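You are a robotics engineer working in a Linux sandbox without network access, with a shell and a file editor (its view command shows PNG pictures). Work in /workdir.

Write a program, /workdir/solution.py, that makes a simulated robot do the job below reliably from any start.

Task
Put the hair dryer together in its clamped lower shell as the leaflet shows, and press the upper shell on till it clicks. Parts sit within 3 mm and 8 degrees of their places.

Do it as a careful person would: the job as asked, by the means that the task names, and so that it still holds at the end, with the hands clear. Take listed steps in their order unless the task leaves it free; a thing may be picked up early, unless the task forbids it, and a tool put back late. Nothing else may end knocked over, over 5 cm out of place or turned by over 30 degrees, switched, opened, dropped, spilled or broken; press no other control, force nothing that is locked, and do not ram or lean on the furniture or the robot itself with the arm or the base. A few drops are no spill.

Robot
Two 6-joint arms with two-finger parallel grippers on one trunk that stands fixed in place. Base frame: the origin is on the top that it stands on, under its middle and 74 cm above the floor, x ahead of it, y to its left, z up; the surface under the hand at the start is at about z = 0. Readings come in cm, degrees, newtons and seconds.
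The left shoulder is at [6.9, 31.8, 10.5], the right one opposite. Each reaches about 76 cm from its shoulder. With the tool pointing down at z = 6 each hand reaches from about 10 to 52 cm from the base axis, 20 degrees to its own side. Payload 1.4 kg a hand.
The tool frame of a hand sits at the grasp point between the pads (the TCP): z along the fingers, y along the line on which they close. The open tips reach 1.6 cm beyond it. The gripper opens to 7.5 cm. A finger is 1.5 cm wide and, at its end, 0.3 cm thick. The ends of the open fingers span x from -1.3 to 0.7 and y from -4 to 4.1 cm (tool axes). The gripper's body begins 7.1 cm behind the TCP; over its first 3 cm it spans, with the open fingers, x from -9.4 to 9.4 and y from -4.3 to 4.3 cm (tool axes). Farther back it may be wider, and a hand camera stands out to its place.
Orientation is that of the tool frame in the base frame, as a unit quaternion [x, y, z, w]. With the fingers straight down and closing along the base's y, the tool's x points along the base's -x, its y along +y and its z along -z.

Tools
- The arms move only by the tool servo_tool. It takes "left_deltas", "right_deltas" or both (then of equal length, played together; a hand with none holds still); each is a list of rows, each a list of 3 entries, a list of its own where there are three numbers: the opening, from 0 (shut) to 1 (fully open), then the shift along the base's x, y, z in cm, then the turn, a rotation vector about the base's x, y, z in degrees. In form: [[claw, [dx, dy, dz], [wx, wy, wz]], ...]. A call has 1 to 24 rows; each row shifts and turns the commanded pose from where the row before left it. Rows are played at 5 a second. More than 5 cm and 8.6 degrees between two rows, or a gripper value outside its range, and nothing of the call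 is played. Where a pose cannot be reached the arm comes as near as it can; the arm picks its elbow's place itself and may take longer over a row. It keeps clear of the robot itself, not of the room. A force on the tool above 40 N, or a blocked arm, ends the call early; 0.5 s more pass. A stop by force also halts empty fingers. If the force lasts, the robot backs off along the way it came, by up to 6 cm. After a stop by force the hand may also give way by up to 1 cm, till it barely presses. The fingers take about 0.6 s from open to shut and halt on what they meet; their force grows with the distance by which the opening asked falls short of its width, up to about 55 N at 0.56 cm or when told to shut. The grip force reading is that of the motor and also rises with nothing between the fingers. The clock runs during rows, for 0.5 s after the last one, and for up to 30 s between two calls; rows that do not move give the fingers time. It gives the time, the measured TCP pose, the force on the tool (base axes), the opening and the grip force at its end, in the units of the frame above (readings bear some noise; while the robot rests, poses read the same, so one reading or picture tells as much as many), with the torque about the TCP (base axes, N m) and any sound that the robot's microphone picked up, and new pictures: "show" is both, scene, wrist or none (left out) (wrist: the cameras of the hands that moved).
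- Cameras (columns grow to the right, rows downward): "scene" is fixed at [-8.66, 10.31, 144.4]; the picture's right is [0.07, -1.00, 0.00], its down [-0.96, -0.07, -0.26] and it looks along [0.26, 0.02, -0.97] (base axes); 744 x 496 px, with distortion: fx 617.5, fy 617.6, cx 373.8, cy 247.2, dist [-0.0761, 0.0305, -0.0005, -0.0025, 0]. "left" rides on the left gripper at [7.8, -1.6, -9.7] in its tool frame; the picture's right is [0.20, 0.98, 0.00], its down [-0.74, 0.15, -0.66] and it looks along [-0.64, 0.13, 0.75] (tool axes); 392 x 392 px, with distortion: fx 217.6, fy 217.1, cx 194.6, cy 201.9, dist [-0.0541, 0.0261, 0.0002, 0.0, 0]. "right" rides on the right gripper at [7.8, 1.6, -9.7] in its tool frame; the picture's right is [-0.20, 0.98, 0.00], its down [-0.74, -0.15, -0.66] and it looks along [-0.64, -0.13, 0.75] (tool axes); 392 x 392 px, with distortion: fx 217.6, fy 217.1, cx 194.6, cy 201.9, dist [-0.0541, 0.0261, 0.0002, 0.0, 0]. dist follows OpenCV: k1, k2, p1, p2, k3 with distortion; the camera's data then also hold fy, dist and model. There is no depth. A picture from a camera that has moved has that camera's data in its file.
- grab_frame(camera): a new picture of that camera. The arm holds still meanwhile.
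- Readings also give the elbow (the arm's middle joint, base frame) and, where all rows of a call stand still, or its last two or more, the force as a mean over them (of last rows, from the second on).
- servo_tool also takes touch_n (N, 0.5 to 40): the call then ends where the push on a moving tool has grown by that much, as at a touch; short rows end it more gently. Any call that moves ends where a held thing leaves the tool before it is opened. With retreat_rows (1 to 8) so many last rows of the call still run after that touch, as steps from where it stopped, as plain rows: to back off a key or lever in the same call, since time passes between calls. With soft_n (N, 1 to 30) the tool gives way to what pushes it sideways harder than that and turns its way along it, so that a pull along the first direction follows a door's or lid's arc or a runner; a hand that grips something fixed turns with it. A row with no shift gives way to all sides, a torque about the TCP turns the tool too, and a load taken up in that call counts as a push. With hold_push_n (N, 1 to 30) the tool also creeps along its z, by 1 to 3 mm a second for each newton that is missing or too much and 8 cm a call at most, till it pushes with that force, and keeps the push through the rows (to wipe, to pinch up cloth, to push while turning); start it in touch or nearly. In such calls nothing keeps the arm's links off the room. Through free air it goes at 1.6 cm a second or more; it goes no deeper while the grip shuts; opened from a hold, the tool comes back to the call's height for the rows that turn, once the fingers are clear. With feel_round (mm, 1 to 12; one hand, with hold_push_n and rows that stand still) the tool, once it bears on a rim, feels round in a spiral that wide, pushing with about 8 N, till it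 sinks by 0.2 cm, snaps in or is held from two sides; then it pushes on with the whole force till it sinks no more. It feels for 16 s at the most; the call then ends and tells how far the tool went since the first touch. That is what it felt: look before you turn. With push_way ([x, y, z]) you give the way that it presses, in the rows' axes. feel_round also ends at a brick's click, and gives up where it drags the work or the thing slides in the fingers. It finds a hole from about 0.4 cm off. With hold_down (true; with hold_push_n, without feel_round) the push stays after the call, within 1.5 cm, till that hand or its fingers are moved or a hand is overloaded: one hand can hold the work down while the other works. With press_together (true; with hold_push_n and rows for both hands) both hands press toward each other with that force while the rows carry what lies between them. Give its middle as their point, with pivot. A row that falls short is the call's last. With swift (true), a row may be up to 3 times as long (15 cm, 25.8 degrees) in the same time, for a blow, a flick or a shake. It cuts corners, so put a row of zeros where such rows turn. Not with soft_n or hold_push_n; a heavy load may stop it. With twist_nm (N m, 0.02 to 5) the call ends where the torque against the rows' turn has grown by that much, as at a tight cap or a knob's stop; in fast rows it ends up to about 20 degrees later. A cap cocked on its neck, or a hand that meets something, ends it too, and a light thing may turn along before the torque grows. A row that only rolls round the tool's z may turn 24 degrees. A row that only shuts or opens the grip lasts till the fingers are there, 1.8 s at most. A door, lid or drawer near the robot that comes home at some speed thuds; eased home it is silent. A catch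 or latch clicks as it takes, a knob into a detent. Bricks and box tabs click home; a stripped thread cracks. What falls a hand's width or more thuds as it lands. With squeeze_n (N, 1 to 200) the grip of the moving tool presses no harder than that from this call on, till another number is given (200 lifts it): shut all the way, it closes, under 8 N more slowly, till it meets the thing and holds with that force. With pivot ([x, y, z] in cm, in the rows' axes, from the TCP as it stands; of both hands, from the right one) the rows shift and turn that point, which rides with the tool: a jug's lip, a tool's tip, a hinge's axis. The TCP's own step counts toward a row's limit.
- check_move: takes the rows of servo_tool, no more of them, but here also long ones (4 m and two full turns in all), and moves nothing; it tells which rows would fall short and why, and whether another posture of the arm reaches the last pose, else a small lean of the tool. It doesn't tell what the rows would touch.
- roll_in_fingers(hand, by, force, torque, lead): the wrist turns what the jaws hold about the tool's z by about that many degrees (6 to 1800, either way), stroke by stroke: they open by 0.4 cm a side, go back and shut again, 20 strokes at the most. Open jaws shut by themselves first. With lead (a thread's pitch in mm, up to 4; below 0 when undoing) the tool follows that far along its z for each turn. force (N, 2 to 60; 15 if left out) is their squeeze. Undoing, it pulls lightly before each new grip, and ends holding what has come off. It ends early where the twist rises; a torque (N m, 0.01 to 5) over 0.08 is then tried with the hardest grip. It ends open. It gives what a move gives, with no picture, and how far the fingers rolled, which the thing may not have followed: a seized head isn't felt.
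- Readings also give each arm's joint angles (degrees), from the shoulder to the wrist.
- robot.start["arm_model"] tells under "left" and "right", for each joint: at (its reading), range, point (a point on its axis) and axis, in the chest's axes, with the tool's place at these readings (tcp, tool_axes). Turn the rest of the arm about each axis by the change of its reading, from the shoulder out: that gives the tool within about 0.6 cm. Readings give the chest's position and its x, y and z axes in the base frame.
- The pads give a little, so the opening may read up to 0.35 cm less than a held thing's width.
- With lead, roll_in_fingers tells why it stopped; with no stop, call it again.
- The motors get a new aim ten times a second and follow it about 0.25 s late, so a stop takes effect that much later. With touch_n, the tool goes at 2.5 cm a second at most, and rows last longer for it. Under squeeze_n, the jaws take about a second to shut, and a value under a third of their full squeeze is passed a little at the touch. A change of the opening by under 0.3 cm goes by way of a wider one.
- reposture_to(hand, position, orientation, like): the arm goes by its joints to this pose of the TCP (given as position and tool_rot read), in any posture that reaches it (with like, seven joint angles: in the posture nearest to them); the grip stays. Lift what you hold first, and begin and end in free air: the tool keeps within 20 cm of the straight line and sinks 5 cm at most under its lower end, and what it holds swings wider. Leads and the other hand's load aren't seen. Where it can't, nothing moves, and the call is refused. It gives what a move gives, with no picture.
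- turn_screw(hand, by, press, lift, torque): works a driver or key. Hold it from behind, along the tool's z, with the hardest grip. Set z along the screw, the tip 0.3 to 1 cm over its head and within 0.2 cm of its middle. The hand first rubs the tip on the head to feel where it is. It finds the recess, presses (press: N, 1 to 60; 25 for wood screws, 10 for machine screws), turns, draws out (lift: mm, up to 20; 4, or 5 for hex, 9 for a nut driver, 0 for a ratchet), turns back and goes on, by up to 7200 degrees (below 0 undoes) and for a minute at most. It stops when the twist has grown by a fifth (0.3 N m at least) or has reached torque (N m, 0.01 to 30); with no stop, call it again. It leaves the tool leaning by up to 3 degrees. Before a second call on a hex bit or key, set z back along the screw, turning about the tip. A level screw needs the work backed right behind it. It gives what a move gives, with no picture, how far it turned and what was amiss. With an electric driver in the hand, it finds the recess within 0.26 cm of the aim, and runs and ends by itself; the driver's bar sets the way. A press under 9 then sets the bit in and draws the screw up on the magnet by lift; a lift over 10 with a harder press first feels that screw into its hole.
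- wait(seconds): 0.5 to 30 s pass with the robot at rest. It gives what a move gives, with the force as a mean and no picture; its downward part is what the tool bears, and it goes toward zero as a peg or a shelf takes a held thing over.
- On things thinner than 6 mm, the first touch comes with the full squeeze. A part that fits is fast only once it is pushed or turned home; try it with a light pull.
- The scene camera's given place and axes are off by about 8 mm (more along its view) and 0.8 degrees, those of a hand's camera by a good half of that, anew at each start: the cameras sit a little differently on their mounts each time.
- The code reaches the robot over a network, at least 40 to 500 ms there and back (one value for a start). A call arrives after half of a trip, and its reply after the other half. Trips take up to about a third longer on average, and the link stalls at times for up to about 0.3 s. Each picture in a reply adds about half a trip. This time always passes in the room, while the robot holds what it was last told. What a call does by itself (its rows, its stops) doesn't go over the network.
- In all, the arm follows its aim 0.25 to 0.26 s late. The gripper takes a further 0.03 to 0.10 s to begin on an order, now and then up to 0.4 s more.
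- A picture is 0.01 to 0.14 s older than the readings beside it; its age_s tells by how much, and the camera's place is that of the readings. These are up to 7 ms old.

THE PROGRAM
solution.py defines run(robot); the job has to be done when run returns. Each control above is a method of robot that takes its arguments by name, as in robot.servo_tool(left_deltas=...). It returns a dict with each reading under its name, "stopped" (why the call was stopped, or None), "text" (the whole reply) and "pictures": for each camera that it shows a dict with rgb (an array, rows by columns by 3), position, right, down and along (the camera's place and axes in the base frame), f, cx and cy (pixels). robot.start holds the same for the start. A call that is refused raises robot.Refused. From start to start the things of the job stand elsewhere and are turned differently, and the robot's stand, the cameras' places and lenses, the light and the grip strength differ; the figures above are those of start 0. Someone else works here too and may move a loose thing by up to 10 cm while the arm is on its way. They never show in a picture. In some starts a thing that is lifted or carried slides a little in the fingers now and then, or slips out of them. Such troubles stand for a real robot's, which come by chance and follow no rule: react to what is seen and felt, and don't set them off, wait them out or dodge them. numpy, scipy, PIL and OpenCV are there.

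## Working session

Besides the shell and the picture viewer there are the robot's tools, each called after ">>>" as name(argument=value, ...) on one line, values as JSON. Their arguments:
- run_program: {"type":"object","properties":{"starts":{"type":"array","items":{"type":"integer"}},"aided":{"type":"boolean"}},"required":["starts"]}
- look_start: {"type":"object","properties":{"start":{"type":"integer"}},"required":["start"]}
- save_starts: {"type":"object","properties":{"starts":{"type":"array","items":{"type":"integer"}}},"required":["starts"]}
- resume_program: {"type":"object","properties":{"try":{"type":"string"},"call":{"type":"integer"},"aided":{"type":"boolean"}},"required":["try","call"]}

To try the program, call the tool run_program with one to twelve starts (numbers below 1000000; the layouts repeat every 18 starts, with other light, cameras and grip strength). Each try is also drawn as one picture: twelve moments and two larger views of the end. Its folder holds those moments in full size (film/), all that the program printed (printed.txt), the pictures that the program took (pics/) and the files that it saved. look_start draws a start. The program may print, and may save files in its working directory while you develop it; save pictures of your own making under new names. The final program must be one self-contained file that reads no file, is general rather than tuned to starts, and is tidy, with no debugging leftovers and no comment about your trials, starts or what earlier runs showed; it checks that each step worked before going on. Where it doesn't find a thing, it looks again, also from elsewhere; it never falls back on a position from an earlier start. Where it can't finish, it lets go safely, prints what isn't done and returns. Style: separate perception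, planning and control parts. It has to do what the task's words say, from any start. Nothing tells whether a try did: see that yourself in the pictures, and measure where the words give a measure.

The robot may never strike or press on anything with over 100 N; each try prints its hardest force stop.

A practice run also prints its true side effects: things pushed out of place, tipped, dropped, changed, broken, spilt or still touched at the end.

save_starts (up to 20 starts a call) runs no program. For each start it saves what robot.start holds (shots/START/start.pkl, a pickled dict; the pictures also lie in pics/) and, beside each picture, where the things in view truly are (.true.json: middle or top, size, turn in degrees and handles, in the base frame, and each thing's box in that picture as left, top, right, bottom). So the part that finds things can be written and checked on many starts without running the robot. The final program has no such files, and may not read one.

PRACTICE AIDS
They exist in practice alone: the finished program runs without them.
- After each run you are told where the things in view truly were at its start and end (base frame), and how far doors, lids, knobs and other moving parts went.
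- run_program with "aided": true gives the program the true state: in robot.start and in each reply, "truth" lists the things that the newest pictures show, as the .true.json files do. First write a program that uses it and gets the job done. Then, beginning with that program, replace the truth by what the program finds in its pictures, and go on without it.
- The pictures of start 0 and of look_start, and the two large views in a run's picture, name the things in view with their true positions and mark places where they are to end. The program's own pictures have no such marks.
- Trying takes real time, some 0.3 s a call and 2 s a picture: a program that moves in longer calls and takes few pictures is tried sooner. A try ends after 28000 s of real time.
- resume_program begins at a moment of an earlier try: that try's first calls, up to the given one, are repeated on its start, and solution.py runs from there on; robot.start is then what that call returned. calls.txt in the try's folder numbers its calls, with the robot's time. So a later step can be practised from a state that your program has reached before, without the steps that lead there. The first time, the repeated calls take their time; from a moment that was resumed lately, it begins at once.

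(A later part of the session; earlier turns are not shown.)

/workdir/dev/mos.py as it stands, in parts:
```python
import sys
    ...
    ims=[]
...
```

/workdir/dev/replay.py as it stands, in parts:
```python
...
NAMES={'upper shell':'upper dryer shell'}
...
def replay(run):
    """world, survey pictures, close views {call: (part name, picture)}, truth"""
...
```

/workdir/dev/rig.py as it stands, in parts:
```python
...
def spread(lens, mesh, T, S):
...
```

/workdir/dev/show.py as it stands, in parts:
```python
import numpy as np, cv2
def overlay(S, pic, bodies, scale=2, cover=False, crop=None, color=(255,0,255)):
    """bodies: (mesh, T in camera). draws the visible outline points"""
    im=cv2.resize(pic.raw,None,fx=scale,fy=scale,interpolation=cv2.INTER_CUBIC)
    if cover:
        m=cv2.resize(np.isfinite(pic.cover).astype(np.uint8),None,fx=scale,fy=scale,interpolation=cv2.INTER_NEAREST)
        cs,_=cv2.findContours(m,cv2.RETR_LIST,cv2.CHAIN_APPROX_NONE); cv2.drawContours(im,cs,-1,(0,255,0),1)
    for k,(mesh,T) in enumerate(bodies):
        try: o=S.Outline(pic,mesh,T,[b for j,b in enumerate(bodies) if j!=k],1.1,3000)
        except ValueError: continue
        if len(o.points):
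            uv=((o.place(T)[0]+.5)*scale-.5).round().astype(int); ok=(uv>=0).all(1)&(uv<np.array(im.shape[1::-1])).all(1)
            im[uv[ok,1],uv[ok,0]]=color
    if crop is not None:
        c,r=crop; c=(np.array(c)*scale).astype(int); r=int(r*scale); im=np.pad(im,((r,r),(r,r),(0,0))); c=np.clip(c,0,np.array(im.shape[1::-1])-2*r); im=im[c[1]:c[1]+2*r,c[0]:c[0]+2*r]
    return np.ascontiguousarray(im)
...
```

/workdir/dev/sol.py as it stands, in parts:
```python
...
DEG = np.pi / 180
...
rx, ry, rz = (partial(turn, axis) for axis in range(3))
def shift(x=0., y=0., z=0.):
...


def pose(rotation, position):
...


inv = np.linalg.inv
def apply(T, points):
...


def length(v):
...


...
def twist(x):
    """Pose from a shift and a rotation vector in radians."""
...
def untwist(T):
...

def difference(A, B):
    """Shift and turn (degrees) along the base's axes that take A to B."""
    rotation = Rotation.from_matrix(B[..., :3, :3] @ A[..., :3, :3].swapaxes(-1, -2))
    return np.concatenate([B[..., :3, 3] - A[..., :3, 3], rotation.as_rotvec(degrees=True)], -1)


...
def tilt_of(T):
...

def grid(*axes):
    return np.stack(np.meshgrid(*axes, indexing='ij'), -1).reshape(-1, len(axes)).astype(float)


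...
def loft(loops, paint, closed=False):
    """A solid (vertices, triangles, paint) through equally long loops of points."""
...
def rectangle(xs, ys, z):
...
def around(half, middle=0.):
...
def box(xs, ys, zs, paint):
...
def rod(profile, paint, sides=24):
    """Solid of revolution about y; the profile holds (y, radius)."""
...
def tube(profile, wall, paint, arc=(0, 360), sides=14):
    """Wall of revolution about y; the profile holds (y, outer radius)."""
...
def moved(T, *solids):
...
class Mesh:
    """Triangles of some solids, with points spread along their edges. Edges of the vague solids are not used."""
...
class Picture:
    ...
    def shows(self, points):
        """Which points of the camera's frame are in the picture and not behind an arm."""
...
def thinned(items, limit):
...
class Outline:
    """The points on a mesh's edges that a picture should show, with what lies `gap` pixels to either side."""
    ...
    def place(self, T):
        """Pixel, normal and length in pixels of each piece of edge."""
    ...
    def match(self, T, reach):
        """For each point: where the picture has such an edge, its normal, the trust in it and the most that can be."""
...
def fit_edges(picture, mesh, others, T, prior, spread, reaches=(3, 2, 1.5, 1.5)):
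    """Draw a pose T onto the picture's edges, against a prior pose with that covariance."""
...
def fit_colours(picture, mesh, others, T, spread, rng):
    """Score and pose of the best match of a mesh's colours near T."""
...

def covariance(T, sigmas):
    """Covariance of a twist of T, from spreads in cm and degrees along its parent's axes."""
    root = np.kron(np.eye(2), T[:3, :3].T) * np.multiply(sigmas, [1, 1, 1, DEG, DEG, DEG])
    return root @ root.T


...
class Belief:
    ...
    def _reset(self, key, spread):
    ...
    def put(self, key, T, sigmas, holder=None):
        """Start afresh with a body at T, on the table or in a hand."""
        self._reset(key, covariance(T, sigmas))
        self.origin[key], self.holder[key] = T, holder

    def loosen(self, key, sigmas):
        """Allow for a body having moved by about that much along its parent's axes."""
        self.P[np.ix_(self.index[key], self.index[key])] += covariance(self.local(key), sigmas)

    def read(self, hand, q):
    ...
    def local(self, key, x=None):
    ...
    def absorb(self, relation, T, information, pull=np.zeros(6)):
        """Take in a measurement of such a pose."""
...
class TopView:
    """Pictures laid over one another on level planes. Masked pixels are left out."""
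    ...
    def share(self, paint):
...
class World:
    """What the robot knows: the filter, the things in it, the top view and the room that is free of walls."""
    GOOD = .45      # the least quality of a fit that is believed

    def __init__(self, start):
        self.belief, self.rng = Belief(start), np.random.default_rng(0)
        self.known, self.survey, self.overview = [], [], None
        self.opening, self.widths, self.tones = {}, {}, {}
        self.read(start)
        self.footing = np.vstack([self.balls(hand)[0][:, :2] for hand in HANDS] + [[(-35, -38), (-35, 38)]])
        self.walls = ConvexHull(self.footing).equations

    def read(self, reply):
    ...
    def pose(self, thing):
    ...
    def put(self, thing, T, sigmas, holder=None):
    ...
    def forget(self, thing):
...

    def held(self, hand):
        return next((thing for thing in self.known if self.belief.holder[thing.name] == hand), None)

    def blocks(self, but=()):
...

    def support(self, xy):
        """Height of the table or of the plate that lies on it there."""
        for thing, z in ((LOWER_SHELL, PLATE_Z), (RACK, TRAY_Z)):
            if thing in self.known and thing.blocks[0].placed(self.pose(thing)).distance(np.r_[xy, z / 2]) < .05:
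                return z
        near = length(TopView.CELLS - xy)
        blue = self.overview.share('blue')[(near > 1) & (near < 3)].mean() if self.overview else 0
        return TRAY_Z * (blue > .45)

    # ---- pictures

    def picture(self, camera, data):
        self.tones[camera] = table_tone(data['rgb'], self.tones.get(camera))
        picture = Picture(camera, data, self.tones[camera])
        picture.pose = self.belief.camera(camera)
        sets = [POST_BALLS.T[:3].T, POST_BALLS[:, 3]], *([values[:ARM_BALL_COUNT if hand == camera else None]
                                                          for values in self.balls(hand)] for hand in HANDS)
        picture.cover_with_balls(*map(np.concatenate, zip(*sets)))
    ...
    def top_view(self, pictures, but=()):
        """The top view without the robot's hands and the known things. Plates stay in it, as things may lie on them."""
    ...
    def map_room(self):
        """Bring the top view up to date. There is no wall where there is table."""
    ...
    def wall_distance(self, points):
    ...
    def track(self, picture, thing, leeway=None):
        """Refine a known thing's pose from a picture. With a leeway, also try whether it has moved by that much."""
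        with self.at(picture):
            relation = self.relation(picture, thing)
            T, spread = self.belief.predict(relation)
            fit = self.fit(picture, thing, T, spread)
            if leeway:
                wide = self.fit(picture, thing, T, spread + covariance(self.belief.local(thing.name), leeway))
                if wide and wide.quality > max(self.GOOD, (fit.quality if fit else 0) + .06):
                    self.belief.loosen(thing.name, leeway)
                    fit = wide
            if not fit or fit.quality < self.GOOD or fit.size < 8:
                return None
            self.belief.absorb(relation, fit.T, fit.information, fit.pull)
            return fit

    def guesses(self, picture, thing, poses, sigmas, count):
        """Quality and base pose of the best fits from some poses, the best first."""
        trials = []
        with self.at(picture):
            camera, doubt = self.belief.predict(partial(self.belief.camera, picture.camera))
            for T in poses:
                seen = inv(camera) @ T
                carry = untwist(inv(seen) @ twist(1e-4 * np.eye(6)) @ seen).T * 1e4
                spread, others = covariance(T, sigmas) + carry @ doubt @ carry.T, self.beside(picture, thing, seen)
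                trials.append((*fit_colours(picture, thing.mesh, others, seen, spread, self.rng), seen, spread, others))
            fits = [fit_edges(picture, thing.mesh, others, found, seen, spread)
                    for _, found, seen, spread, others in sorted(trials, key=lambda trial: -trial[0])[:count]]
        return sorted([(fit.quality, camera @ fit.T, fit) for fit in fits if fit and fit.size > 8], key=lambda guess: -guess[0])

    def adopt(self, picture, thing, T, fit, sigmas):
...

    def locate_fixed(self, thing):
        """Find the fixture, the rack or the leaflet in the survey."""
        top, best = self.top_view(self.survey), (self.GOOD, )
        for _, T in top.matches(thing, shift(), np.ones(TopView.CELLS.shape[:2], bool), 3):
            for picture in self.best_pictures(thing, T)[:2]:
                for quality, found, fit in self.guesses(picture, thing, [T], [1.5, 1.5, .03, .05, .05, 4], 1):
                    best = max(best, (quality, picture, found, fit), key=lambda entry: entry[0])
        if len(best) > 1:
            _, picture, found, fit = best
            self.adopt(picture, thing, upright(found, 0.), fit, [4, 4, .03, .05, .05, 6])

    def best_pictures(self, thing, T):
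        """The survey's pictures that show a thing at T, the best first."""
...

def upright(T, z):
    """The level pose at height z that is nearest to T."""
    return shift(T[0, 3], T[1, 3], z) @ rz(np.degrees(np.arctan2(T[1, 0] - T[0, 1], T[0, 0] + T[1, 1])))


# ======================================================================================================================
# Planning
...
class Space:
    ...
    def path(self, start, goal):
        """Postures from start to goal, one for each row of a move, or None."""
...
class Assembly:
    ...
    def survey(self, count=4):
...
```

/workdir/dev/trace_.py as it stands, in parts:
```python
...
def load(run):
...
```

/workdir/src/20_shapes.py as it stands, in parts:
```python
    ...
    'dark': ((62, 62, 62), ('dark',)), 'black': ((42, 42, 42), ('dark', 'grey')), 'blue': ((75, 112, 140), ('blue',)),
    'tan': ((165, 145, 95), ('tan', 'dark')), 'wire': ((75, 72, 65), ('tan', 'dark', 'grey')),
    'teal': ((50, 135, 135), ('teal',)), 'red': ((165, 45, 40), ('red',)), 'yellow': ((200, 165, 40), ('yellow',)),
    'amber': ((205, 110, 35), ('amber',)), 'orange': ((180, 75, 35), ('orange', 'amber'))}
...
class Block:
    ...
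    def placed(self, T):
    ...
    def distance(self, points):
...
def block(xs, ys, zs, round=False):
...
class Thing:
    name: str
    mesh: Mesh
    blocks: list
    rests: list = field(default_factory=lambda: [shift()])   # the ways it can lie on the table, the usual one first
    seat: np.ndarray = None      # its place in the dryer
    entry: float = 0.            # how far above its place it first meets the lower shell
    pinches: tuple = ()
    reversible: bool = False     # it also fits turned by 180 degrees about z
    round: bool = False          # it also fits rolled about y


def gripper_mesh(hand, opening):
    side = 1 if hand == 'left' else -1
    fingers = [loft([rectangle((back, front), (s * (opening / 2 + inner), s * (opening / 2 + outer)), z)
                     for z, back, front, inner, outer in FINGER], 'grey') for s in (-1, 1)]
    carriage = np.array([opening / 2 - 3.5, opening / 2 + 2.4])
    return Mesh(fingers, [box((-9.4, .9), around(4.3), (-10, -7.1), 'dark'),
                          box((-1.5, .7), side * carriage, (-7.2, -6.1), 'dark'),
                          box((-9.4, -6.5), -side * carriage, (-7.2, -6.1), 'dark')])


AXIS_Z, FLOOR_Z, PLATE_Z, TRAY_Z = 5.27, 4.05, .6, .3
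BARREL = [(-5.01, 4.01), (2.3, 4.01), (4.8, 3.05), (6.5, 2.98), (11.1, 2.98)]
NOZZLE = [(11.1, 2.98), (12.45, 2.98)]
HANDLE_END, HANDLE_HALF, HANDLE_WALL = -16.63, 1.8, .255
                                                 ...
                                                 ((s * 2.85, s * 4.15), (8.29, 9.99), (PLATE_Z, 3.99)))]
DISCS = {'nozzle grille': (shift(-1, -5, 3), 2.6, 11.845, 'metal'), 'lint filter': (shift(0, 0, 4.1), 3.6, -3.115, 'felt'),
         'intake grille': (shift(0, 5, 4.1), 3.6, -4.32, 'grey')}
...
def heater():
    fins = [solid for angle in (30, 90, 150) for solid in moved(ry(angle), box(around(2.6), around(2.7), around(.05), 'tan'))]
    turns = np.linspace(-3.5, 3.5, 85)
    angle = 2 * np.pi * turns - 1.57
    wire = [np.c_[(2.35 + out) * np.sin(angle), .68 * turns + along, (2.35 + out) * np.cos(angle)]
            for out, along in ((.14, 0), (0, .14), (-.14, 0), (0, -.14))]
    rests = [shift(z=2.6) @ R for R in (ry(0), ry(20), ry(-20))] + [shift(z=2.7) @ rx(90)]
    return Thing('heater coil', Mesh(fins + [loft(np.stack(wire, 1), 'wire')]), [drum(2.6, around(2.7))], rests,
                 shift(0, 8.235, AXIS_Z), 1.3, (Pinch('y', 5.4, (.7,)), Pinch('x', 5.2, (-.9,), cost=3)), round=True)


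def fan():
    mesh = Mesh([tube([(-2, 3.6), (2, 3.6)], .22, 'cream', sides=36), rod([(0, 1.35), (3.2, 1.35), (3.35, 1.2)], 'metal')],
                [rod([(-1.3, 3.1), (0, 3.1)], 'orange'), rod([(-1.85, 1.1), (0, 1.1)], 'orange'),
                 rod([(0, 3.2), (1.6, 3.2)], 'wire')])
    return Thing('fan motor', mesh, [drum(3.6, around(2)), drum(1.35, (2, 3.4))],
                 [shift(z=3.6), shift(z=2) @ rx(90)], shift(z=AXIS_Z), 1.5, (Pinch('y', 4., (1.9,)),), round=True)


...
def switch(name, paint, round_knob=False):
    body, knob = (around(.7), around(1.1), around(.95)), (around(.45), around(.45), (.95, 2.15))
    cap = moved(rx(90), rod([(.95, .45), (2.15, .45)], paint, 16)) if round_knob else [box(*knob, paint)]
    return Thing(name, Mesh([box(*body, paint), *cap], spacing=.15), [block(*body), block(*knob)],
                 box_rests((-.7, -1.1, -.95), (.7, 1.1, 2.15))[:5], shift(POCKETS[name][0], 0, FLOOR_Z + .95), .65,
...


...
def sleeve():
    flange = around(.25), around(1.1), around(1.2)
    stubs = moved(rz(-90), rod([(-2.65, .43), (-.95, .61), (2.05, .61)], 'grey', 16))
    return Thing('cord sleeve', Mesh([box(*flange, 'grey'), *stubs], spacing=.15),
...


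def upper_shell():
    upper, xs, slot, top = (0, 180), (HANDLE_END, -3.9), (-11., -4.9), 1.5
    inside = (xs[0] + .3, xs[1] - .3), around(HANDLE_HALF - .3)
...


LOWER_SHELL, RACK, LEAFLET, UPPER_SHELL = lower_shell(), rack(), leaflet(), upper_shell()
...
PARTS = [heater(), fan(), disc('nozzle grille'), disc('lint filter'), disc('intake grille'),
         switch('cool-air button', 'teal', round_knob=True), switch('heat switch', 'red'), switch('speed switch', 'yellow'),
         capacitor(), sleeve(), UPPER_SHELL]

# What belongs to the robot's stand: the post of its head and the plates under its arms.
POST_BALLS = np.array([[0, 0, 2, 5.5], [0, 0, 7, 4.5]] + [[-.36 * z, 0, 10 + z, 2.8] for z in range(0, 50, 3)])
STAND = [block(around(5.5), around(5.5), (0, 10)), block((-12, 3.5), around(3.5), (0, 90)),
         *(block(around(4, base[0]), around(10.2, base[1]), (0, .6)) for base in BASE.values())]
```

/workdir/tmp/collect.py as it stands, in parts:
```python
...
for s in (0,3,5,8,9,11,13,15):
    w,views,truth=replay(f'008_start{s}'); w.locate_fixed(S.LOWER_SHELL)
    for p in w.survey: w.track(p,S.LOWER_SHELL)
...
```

View /workdir/tmp/a.png

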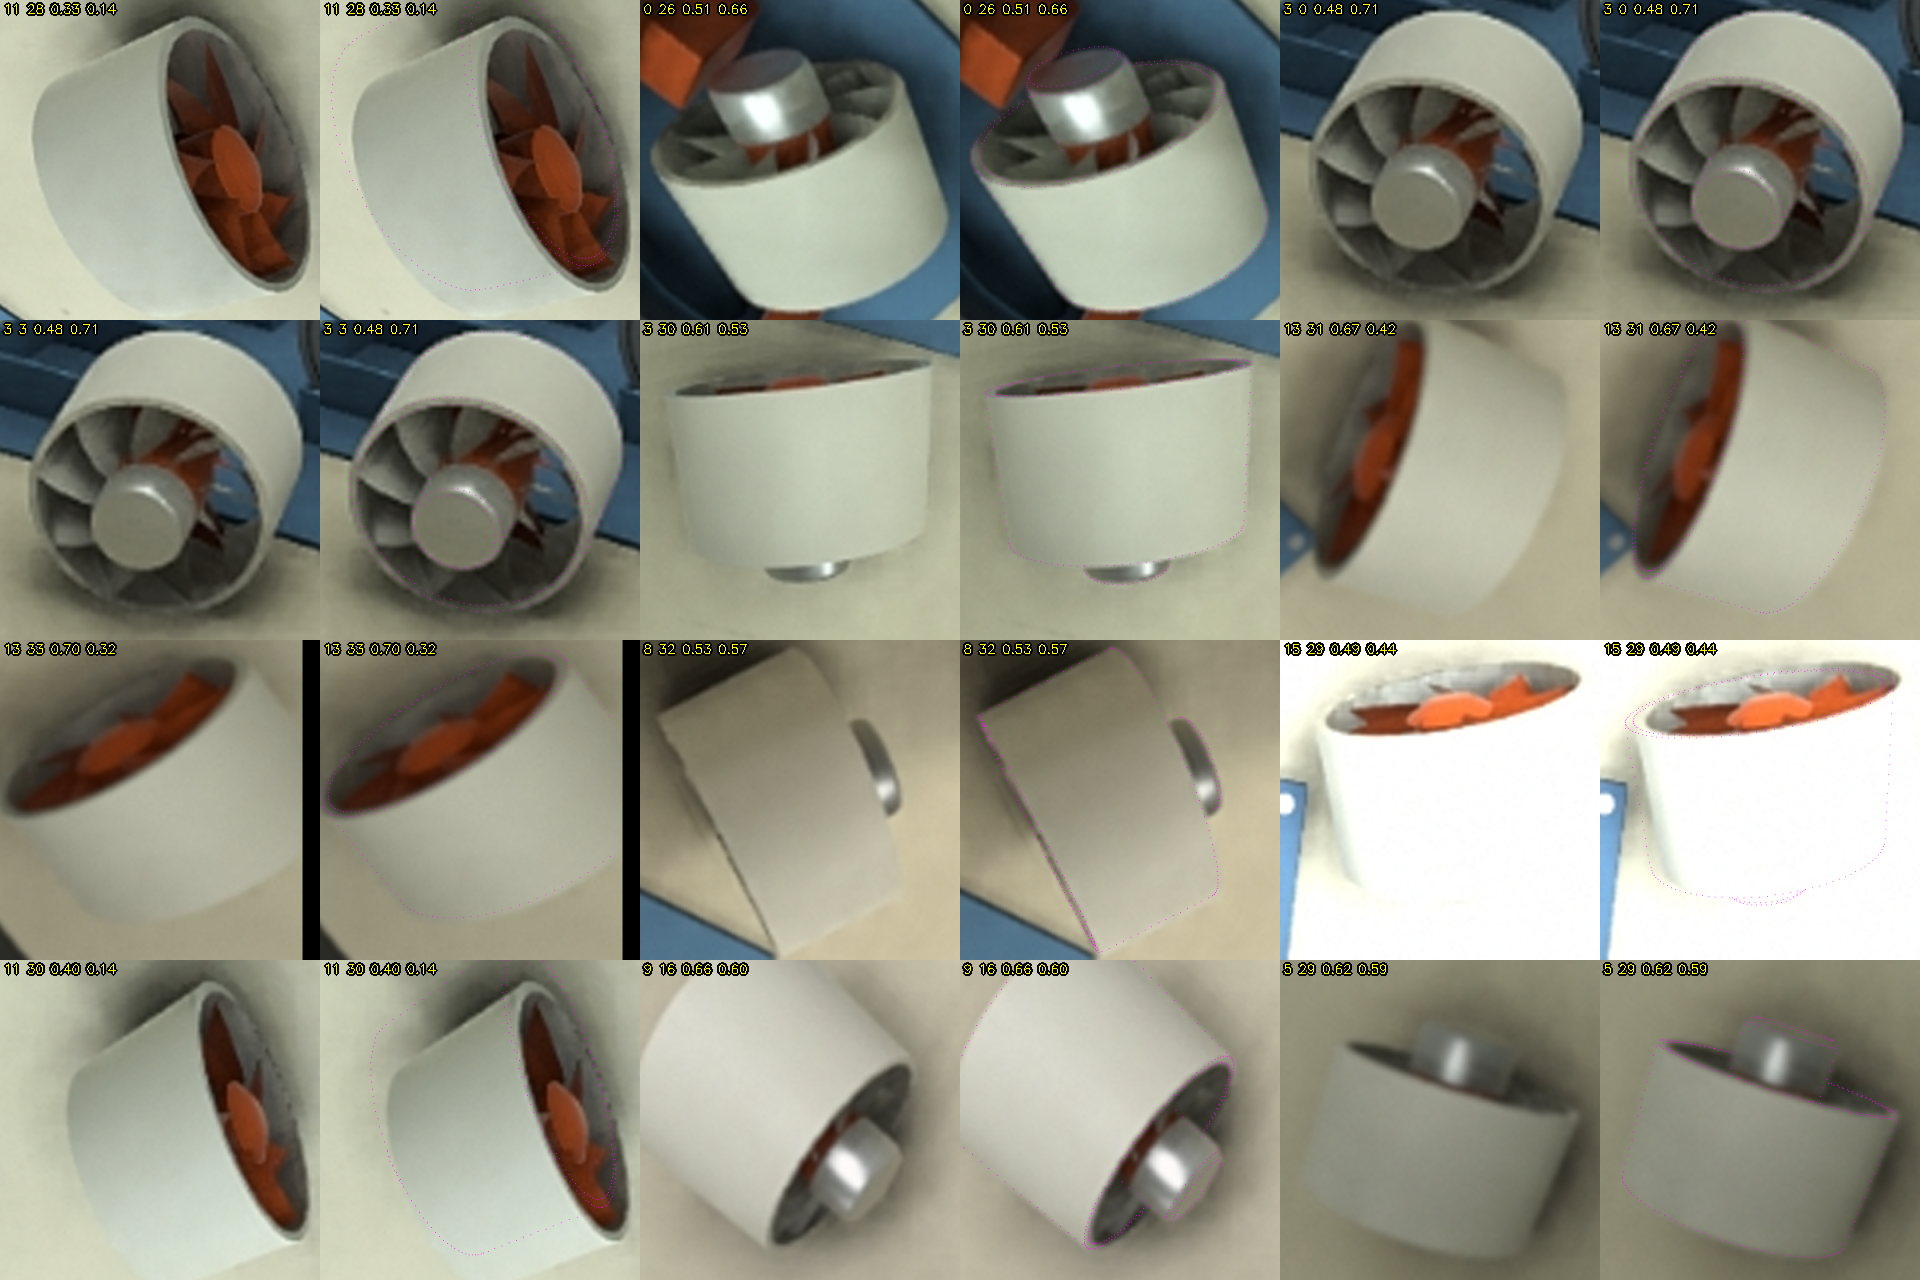

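```bash
cd /workdir && rm -f tmp/a.png; python tmp/q2.py 'heater coil' 9; sed -i 's/color=(255,0,255))/color=(255,0,255))/' dev/show.py
```

```text
(no output)
```

View /workdir/tmp/a.png

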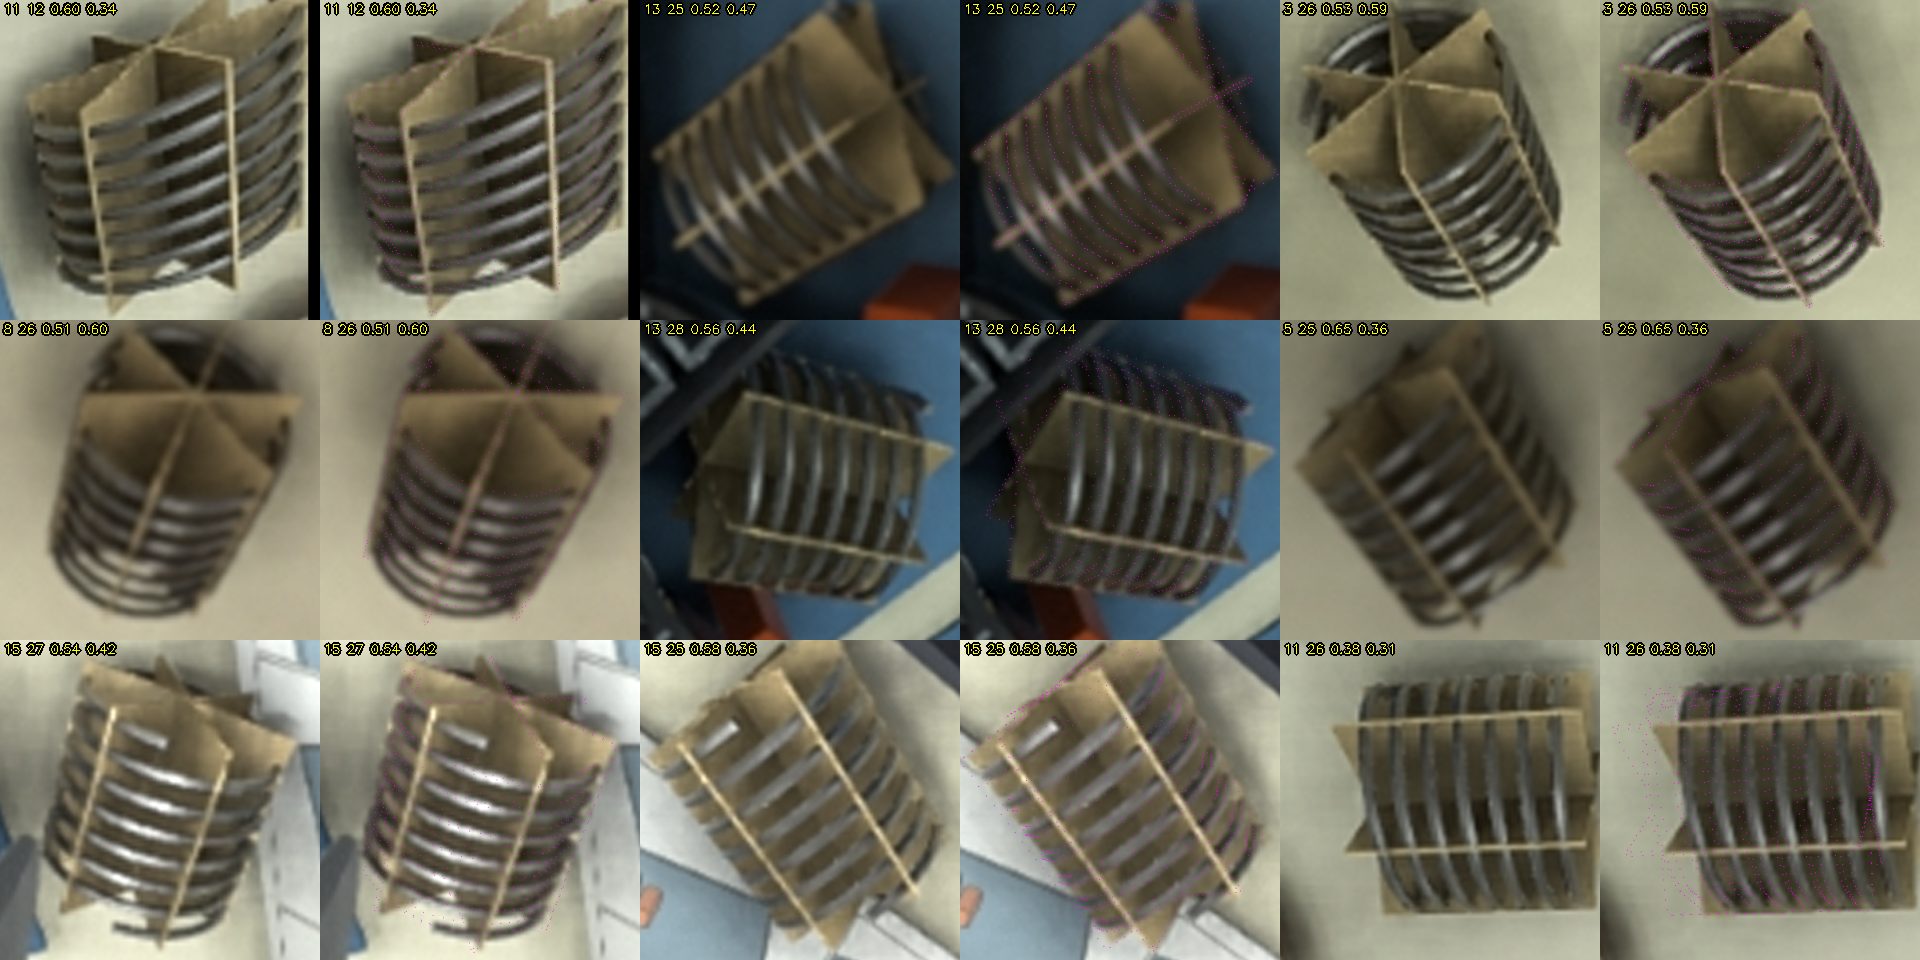

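```bash
cd /workdir && cat > tmp/b1.py <<'E'
import sys,pickle,time; sys.path.insert(0,'dev')
from replay import *
from sol import *
F=pickle.load(open('tmp/fits.pkl','rb')); TH={t.name:t for t in S.PARTS+[S.RACK,S.LEAFLET,S.LOWER_SHELL]}
def others(oth): return [(TH[m].mesh if isinstance(m,str) else m,X) for m,X in oth]
def heater(R=2.35,pitch=.68,phase=-1.57,w=.14,n=3.5,t=.05):
    fins = [solid for angle in (30, 90, 150) for solid in moved(ry(angle), box(around(2.6), around(2.7), around(t), 'tan'))]
    turns = np.linspace(-n, n, 85); angle = 2 * np.pi * turns +phase
    wire = [np.c_[(R + w*np.cos(a)) * np.sin(angle), pitch * turns + w*np.sin(a), (R + w*np.cos(a)) * np.cos(angle)] for a in np.arange(6)*np.pi/3]
    return Mesh(fins + [loft(np.stack(wire, 1), 'wire')])
def fan(wall=.22,hr=1.35,hl=3.35,ch=.15,half=2.,R=3.6):
    return Mesh([tube([(-half, R), (half, R)], wall, 'cream', sides=36), rod([(1.7, hr), (hl-ch, hr), (hl, hr-ch)], 'metal')],
                [rod([(-1.3, 3.1), (0, 3.1)], 'orange'), rod([(-1.85, 1.1), (1.7, 1.1)], 'orange'),rod([(0, 3.2), (1.2, 3.2)], 'wire'),tube([(-half+.05, R-wall-.01), (half-.05, R-wall-.01)], .03, 'wire', sides=36)])
def sw(paint,rnd):
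    def f(kx=.45,ky=.45,top=.95,x=.7,y=1.1):
        body, knob = (around(x), around(y), (-.95,top)), (around(kx), around(ky), (top, 2.15))
        cap = moved(rx(90), rod([(top, kx), (2.15, kx)], paint, 16)) if rnd else [box(*knob, paint)]
        return Mesh([box(*body, paint), *cap], spacing=.15)
    return f
def sleeve(fx=.25,a=-2.65,ra=.43,b=-.95,rb=.61,c=2.05,rc=.61):
    return Mesh([box(around(fx), around(1.1), around(1.2), 'grey'), *moved(rz(-90), rod([(a, ra), (b, rb), (c, rc)], 'grey', 16))], spacing=.15)
def shell(top=1.5,s0=-11.,s1=-4.9,sw=.6,hh=1.8,he=-16.63,r0=4.01,y0=-5.01,y1=2.3,y2=4.8,r2=3.05,r3=2.98,y4=12.45):
    upper, xs, slot = (0, 180), (he, -3.9), (s0,s1)
    inside = (xs[0] + .3, xs[1] - .3), around(hh - .3)
    handle = loft([rectangle(xs, around(hh), 0), rectangle(xs, around(hh), top),rectangle(slot, around(sw), top), rectangle(slot, around(sw), top - .3), rectangle(*inside, top - .3), rectangle(*inside, 0)], 'black', True)
    return Mesh([tube([(y0,r0),(y1,r0),(y2,r2),(6.5,r3),(11.1,r3)], .35, 'black', upper), handle, tube([(11.1,r3),(y4,r3)], .35, 'metal', upper)], spacing=.35)
import inspect
M={'heater coil':heater,'fan motor':fan,'heat switch':sw('red',0),'speed switch':sw('yellow',0),'cool-air button':sw('teal',1),'cord sleeve':sleeve,'upper shell':shell}
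for name in sys.argv[1:]:
    make=M[name]; p={k:v.default for k,v in inspect.signature(make).parameters.items()}; rng=np.random.default_rng(0); D=[]
    for s,pic,T,sp,f,oth in sorted(F[name],key=lambda x:-x[4].size)[:22]:
        m=make(**p); o=others(oth); wide=sp+covariance(T,[.4,.4,.4,2,2,2]); T1=fit_colours(pic,m,o,T,wide,rng)[1]
        g=max([g for g in (fit_edges(pic,m,o,X,T,wide) for X in (T1,f.T,f.T@shift(y=.3),f.T@shift(y=-.3))) if g]+[f],key=lambda g:g.edges)
        if g.edges>.42: D.append((pic,g.T,T,sp+covariance(T,[.15,.15,.15,1,1,1]),o))
    D=D[:14]
    def score(p):
        m=make(**p); v=[]
        for pic,T,T0,sp,o in D:
            g=fit_edges(pic,m,o,T,T,sp,(1.5,1.5)); ol=Outline(pic,m,g.T,o,1.1,2500); goal,nrm,trust,due=ol.match(g.T,1.5)
            miss=((goal-ol.place(g.T)[0])*nrm).sum(1); v.append((trust*np.exp(-miss**2/.5)).sum()/due.sum())
        return np.mean(v)
    best=score(p); print(name,len(D),'start %.3f'%best)
    for step in (.1,.04):
        for k in p:
            st=step*{'pitch':.15,'phase':4,'t':.3,'w':.4,'n':1.5}.get(k,1)
            for sg in (1,-1):
                moved_=0
                while True:
                    q=dict(p); q[k]+=sg*st; v=score(q) if abs(q[k])>.01 else 0
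                    if v>best+.001: best,p,moved_=v,q,1
                    else: break
                if moved_: break
    print('  %.3f'%best,{k:round(v,3) for k,v in p.items()},flush=True)
E
(OMP_NUM_THREADS=1 timeout 560 python tmp/b1.py 'heater coil' 'fan motor' 'cord sleeve' > tmp/o1.txt 2>&1 &
OMP_NUM_THREADS=1 timeout 560 python tmp/b1.py 'heat switch' 'speed switch' 'cool-air button' 'upper shell' > tmp/o2.txt 2>&1; wait); cat tmp/o1.txt tmp/o2.txt
```

```text
heater coil 14 start 0.380
  0.417 {'R': 2.45, 'pitch': 0.689, 'phase': -1.57, 'w': 0.1, 'n': 3.5, 't': 0.02}
fan motor 14 start 0.565
  0.582 {'wall': 0.22, 'hr': 1.35, 'hl': 3.21, 'ch': 0.05, 'half': 2.0, 'R': 3.6}
cord sleeve 14 start 0.862
  0.869 {'fx': 0.25, 'a': -2.65, 'ra': 0.43, 'b': -1.15, 'rb': 0.61, 'c': 2.05, 'rc': 0.61}
heat switch 14 start 0.604
  0.663 {'kx': 0.35, 'ky': 0.41, 'top': 0.91, 'x': 0.7, 'y': 1.1}
speed switch 14 start 0.689
  0.763 {'kx': 0.35, 'ky': 0.41, 'top': 0.95, 'x': 0.7, 'y': 1.1}
cool-air button 14 start 0.668
  0.686 {'kx': 0.41, 'ky': 0.45, 'top': 0.95, 'x': 0.7, 'y': 1.1}
upper shell 14 start 0.627
  0.664 {'top': 1.5, 's0': -11.0, 's1': -4.86, 'sw': 0.6, 'hh': 1.8, 'he': -16.73, 'r0': 3.97, 'y0': -5.01, 'y1': 2.34, 'y2': 5.1, 'r2': 3.05, 'r3': 2.94, 'y4': 12.59}
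```

```bash
cd /workdir && python - <<'E'
def sub(f,*pairs):
    s=open(f).read()
    for a,b in pairs:
        assert s.count(a)==1,(f,a,s.count(a)); s=s.replace(a,b)
    open(f,'w').write(s)
open('dev/ed.py','w').write('''def sub(f,*pairs):
    s=open(f).read()
    for a,b in pairs:
        assert s.count(a)==1,(f,a,s.count(a)); s=s.replace(a,b)
    open(f,'w').write(s)
def between(f,a,b,new):
    s=open(f).read(); i=s.index(a); j=s.index(b,i) if b else len(s); open(f,'w').write(s[:i]+new+s[j:])
''')
sub('src/10_geometry.py',("def difference(A, B):",'''def adjoint(T):
    """Takes a small twist in T's own frame to the same motion in its parent's."""
    R = T[:3, :3]
    return np.block([[R, np.cross(T[:3, 3], R.T).T], [0 * R, R]])


def difference(A, B):'''),
("def grid(*axes):",'''def upright(T, z):
    """The level pose at height z that is nearest to T."""
    return shift(T[0, 3], T[1, 3], z) @ rz(np.degrees(np.arctan2(T[1, 0] - T[0, 1], T[0, 0] + T[1, 1])))


def grid(*axes):'''))
sub('src/20_shapes.py',
("around(2.7), around(.05), 'tan'","around(2.7), around(.04), 'tan'"),
("""np.c_[(2.35 + out) * np.sin(angle), .68 * turns + along, (2.35 + out) * np.cos(angle)]
            for out, along in ((.14, 0), (0, .14), (-.14, 0), (0, -.14))]""","""np.c_[(2.45 + out) * np.sin(angle), .689 * turns + along, (2.45 + out) * np.cos(angle)]
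            for out, along in ((.12, 0), (0, .12), (-.12, 0), (0, -.12))]"""),
("""rod([(0, 1.35), (3.2, 1.35), (3.35, 1.2)], 'metal')],
                [rod([(-1.3, 3.1), (0, 3.1)], 'orange'), rod([(-1.85, 1.1), (0, 1.1)], 'orange'),
                 rod([(0, 3.2), (1.6, 3.2)], 'wire')])""","""rod([(1.7, 1.35), (3.25, 1.35)], 'metal')],
                [rod([(-1.2, 3.1), (0, 3.1)], 'orange'), rod([(-1.85, 1.1), (1.7, 1.1)], 'orange'),
                 rod([(0, 3.2), (1.2, 3.2)], 'hollow'), tube([(-1.9, 3.37), (1.9, 3.37)], .03, 'hollow', sides=36)])"""),
("'wire': ((75, 72, 65), ('tan', 'dark', 'grey')),","'wire': ((75, 72, 65), ('tan', 'dark', 'grey')),\n    'hollow': ((95, 90, 78), ('tan', 'dark', 'grey', 'shadow', 'orange')),"),
("(around(.45), around(.45), (.95, 2.15))","(around(.35), around(.41), (.95, 2.15))"),
("rod([(.95, .45), (2.15, .45)], paint, 16)","rod([(.95, .42), (2.15, .42)], paint, 16)"),
("(-.95, .61), (2.05, .61)","(-1.1, .61), (2.05, .61)"),
("(0, 180), (HANDLE_END, -3.9), (-11., -4.9), 1.5","(0, 180), (-16.7, -3.9), (-11., -4.88), 1.5"),
("(2.3, 4.01), (4.8, 3.05)","(2.3, 4.01), (4.95, 3.05)"),("(12.45, 2.98)]","(12.5, 2.98)]"),
("""    rests = [shift(z=2.6) @ R for R in (ry(0), ry(20), ry(-20))] + [shift(z=2.7) @ rx(90)]""","""    rests = [shift(z=2.6) @ ry(roll) for roll in (0, 30)] + [shift(z=2.7) @ rx(90)]"""),
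("""# What belongs to the robot's stand""","""DISC_PARTS = [part for part in PARTS if part.name in DISCS]
FULL_RACK = Thing('rack', Mesh(RACK.mesh.solids + [solid for part in DISC_PARTS
                                                   for solid in moved(DISCS[part.name][0], *part.mesh.solids)]), [])

# What belongs to the robot's stand"""),
("""    round: bool = False          # it also fits rolled about y
""","""    round: bool = False          # it also fits rolled about y

    def middle(self, T):
        return apply(T, self.mesh.middle)

    def misfit(self, T):
        \"\"\"Distance and angle between a pose in the dryer's frame and the part's place.\"\"\"
        off = inv(self.seat) @ T
        ways = (off, off @ rz(180))[:1 + self.reversible]
        cosine = max(way[1, 1] if self.round else (np.trace(way) - 2) / 2 for way in ways)
        return length(off[:3, 3]), np.degrees(np.arccos(np.clip(cosine, -1, 1)))
"""))
sub('src/30_vision.py',
('''def covariance(T, sigmas):
    """Covariance of a twist of T, from spreads in cm and degrees along its parent's axes."""
    root = np.kron(np.eye(2), T[:3, :3].T) * np.multiply(sigmas, [1, 1, 1, DEG, DEG, DEG])
    return root @ root.T
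''','''def covariance(T, sigmas, held=False):
    """Covariance of a twist of T, from spreads in cm and degrees along its parent's axes and, as a seventh, about its
    own y. A held thing turns about the tool's origin, any other about its own."""
    root = adjoint(inv(T if held else shift(*-T[:3, 3]) @ T)) * np.multiply(sigmas[:6], [1, 1, 1, DEG, DEG, DEG])
    return root @ root.T + np.diag([0, 0, 0, 0, np.radians(sum(sigmas[6:])) ** 2, 0])
'''),
("self._reset(key, covariance(T, sigmas))","self._reset(key, covariance(T, sigmas, holder))"),
("+= covariance(self.local(key), sigmas)","+= self.spread(key, sigmas)"),
('''    def loosen(self, key, sigmas):''','''    def spread(self, key, sigmas):
        return covariance(self.local(key), sigmas, self.holder[key])

    def loosen(self, key, sigmas):'''))
import sys; sys.path.insert(0,'dev'); from ed import between
sub('src/40_world.py',("covariance(self.belief.local(thing.name), leeway)","self.belief.spread(thing.name, leeway)"),
("""                carry = untwist(inv(seen) @ twist(1e-4 * np.eye(6)) @ seen).T * 1e4
""","""                carry = adjoint(inv(seen))
"""),
("    GOOD = .45      # the least quality of a fit that is believed\n","    GOOD, SURE = .45, .62      # qualities of a fit that is believed, and of one that ends a search\n"),
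("""    def held(self, hand):""","""    def tie(self, thing, anchor, offset, sigmas):
        \"\"\"Put a thing at about that offset from another.\"\"\"
        self.put(thing, self.pose(anchor) @ offset, [9, 9, 9, 30, 30, 30])
        self.belief.absorb(lambda x: inv(self.belief.body(anchor.name, x)) @ self.belief.body(thing.name, x),
                           offset, inv(covariance(offset, sigmas)))

    def holder(self, thing):
        return self.belief.holder[thing.name] if thing in self.known else None

    def in_dryer(self, part):
        return inv(self.pose(LOWER_SHELL)) @ self.pose(part)

    def held(self, hand):"""))
between('src/40_world.py',"    def support(self, xy):","    # ---- pictures",'''    def support(self, xy, radius):
        """Height of the table or of the plate that lies on it there, and whether that is all even."""
        point = np.r_[xy, TRAY_Z / 2]
        if min(block.distance(np.r_[xy, 4.]) for block in self.blocks(but=PARTS)) < radius / 2:
            return PLATE_Z, False
        for thing, z in ((LOWER_SHELL, PLATE_Z), (RACK, TRAY_Z)):
            if thing in self.known:
                plate = thing.blocks[0].placed(self.pose(thing))
                beyond = (abs(apply(inv(plate.T), point)) - plate.half)[:2].max()
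                if beyond < radius:
                    return z * (beyond < 0), beyond < -radius
        near = length(TopView.CELLS - xy)
        ring = (near > radius / 2) & (near < radius + 1.5)
        blue, table = (self.overview.share(paint)[ring].sum() + 1e-6 for paint in ('blue', 'table'))
        return TRAY_Z * (blue > table), min(blue, table) < .15 * max(blue, table)

''')
between('src/40_world.py',"    def locate_fixed(self, thing):",None,'''    def best_pictures(self, pictures, thing, T):
        """Those of the pictures that show a thing at T, the best first."""
        merits = []
        for picture in pictures:
            P = apply(inv(picture.pose) @ T, thinned(thing.mesh.points, 100))
            shown = picture.shows(P) & (P[:, 1] < (0 if picture.gripper else np.inf))
            merits.append(shown.mean() ** 2 * picture.lens.focal[0] / length(P).mean())
        return [pictures[k] for k in np.argsort(merits)[::-1] if merits[k] > 1]

    def locate_fixed(self, thing, likeness=None, hints=()):
        """Find the fixture, the rack or the leaflet in the survey."""
        likeness, found = likeness or thing, []
        matches = self.top_view(self.survey).matches(likeness, shift(), np.ones(TopView.CELLS.shape[:2], bool), 3)
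        for T in [T for _, T in matches] + list(hints):
            for picture in self.best_pictures(self.survey, thing, T)[:2]:
                found += [(*guess, picture) for guess in self.guesses(picture, likeness, [T], [2, 2, .03, .05, .05, 4], 1)]
        if found:
            quality, T, fit, picture = max(found, key=lambda guess: guess[0])
            if quality > self.GOOD:
                self.adopt(picture, thing, upright(T, 0.), fit, [4, 4, .03, .05, .05, 6])

    def study_survey(self):
        """Find the fixed things that are still missing, and with them the room."""
        if LOWER_SHELL not in self.known:
            self.locate_fixed(LOWER_SHELL)
        if RACK not in self.known:
            self.locate_fixed(RACK, FULL_RACK)
            for part in DISC_PARTS * (RACK in self.known):
                self.tie(part, RACK, DISCS[part.name][0], [.1, .1, .05, 2, .1, 1])
        if LEAFLET not in self.known:
            behind = [upright(self.pose(LOWER_SHELL), 0) @ shift(11, y) for y in (-4, 0, 4) if LOWER_SHELL in self.known]
            self.locate_fixed(LEAFLET, hints=behind)
        self.map_room()

    def candidates(self, part, top, near=None):
        """Places in a top view where a loose part may lie, the likeliest first."""
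        cells = np.insert(TopView.CELLS, 2, .3, -1)
        allowed = (self.wall_distance(cells) > 0) & (np.min([block.distance(cells) for block in STAND], 0) > 1.5)
        if near is not None:
            allowed &= length(TopView.CELLS - near[:2]) < 13 + part.mesh.radius / 2
        matches = top.matches(part, part.rests[0], allowed, 3)
        return [T for score, T in matches if score > max(.1, .45 * matches[0][0])]

    def identify(self, pictures, part, xy, rests):
        """The best guess at how a part lies at about that place: its quality in all the pictures, its pose, its fit to
        the first picture and the spreads to go with it."""
        z, even = self.support(xy, min(part.mesh.radius, 2.5))
        doubt = [.05, 1, 1] if even else [.3, 6, 6]
        poses = [shift(*(xy - part.middle(rz(yaw) @ rest)[:2]), z) @ rz(yaw) @ rest
                 for rest in rests for yaw in np.arange(0, 180 if part.reversible else 360, 30)]
        best = (0., )
        for quality, T, fit in self.guesses(pictures[0], part, poses, [.6, .6, *doubt, 12, 12 * part.round], 5)[:3]:
            others = [self.guesses(picture, part, [T], [.3, .3, .2, 1, 1, 3], 1) for picture in pictures[1:]]
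            quality = np.mean([quality] + [guess[0][0] if guess else quality - .1 for guess in others])
            if quality > best[0]:
                start = min(poses, key=lambda pose: length(difference(pose, T)[3:]))
                start = shift(*(T - start)[:2, 3]) @ start
                best = quality, start, fit, [4, 4, *doubt, 30, 15 * part.round]
        return best

    def recognise(self, part, pictures, near=None):
        """Look for a loose part in some pictures and take it in. Gives the quality of the find, or 0."""
        self.forget(part)
        places, best, views = self.candidates(part, self.top_view(pictures), near), (self.GOOD, ), None
        for rests, T in product((part.rests[:1], part.rests[1:]), places):
            chosen = self.best_pictures(pictures, part, T)[:2]
            if chosen and rests and best[0] < self.SURE:
                guess = self.identify(chosen, part, part.middle(T)[:2], rests)
                if guess[0] > best[0] + .03 * (views is not None):
                    best, views = guess, chosen
        if views is None:
            return 0.
        self.adopt(views[0], part, *best[1:])
        for picture in views[1:]:
            self.track(picture, part)
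        return best[0]
''')
E
cat src/*.py > dev/sol.py
cat > tmp/s5.py <<'E'
import sys,time; sys.path.insert(0,'dev')
from replay import *
for s in sys.argv[1:]:
    w,views,truth=replay(f'008_start{s}'); full=w.survey; w.survey=[p for p in full if p.camera=='scene']; t0=time.time()
    w.study_survey(); print(s,'scene only:',[t.name[:6] for t in w.known],'%.1fs'%(time.time()-t0))
    w.survey=full
    for p in full:
        for th in (S.LOWER_SHELL,S.RACK,S.LEAFLET):
            if th in w.known and w.best_pictures([p],th,w.pose(th)): w.track(p,th)
    w.study_survey()
    for th,n in ((S.RACK,'lint filter'),(S.LEAFLET,'leaflet')):
        if th in w.known and n in truth: print('  ',th.name,(w.pose(th)@S.shift(9.65*(th is S.LEAFLET)))[:2,3]-truth[n]['centre'][:2],'%.0f'%(yaw(w.pose(th))-truth[n]['yaw']-90))
    for part in [S.UPPER_SHELL]+S.PARTS[5:9]+S.PARTS[:2]+S.PARTS[9:10]:
        t0=time.time(); q=w.recognise(part,w.survey); t=truth.get(NAMES.get(part.name,part.name))
        if q and t: T=w.pose(part); per=180 if part.reversible else 360; print('  ',part.name[:8],'q%.2f'%q,part.middle(T)-t['centre'],'yaw %.0f tilt %.0f'%((yaw(T)-t['yaw']-90+per/2)%per-per/2,S.tilt_of(T)),'%.1fs'%(time.time()-t0))
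        else: print('  ',part.name,'NOT FOUND',t and t['centre'])
E
export OMP_NUM_THREADS=1; (python tmp/s5.py 0 3 5 8 > tmp/o1.txt 2>&1 & python tmp/s5.py 9 11 13 15 > tmp/o2.txt 2>&1; wait); paste <(cut -c1-85 tmp/o1.txt) <(cut -c1-85 tmp/o2.txt) | column -t -s$'\t'
```

```text
bash: column: command not found
```

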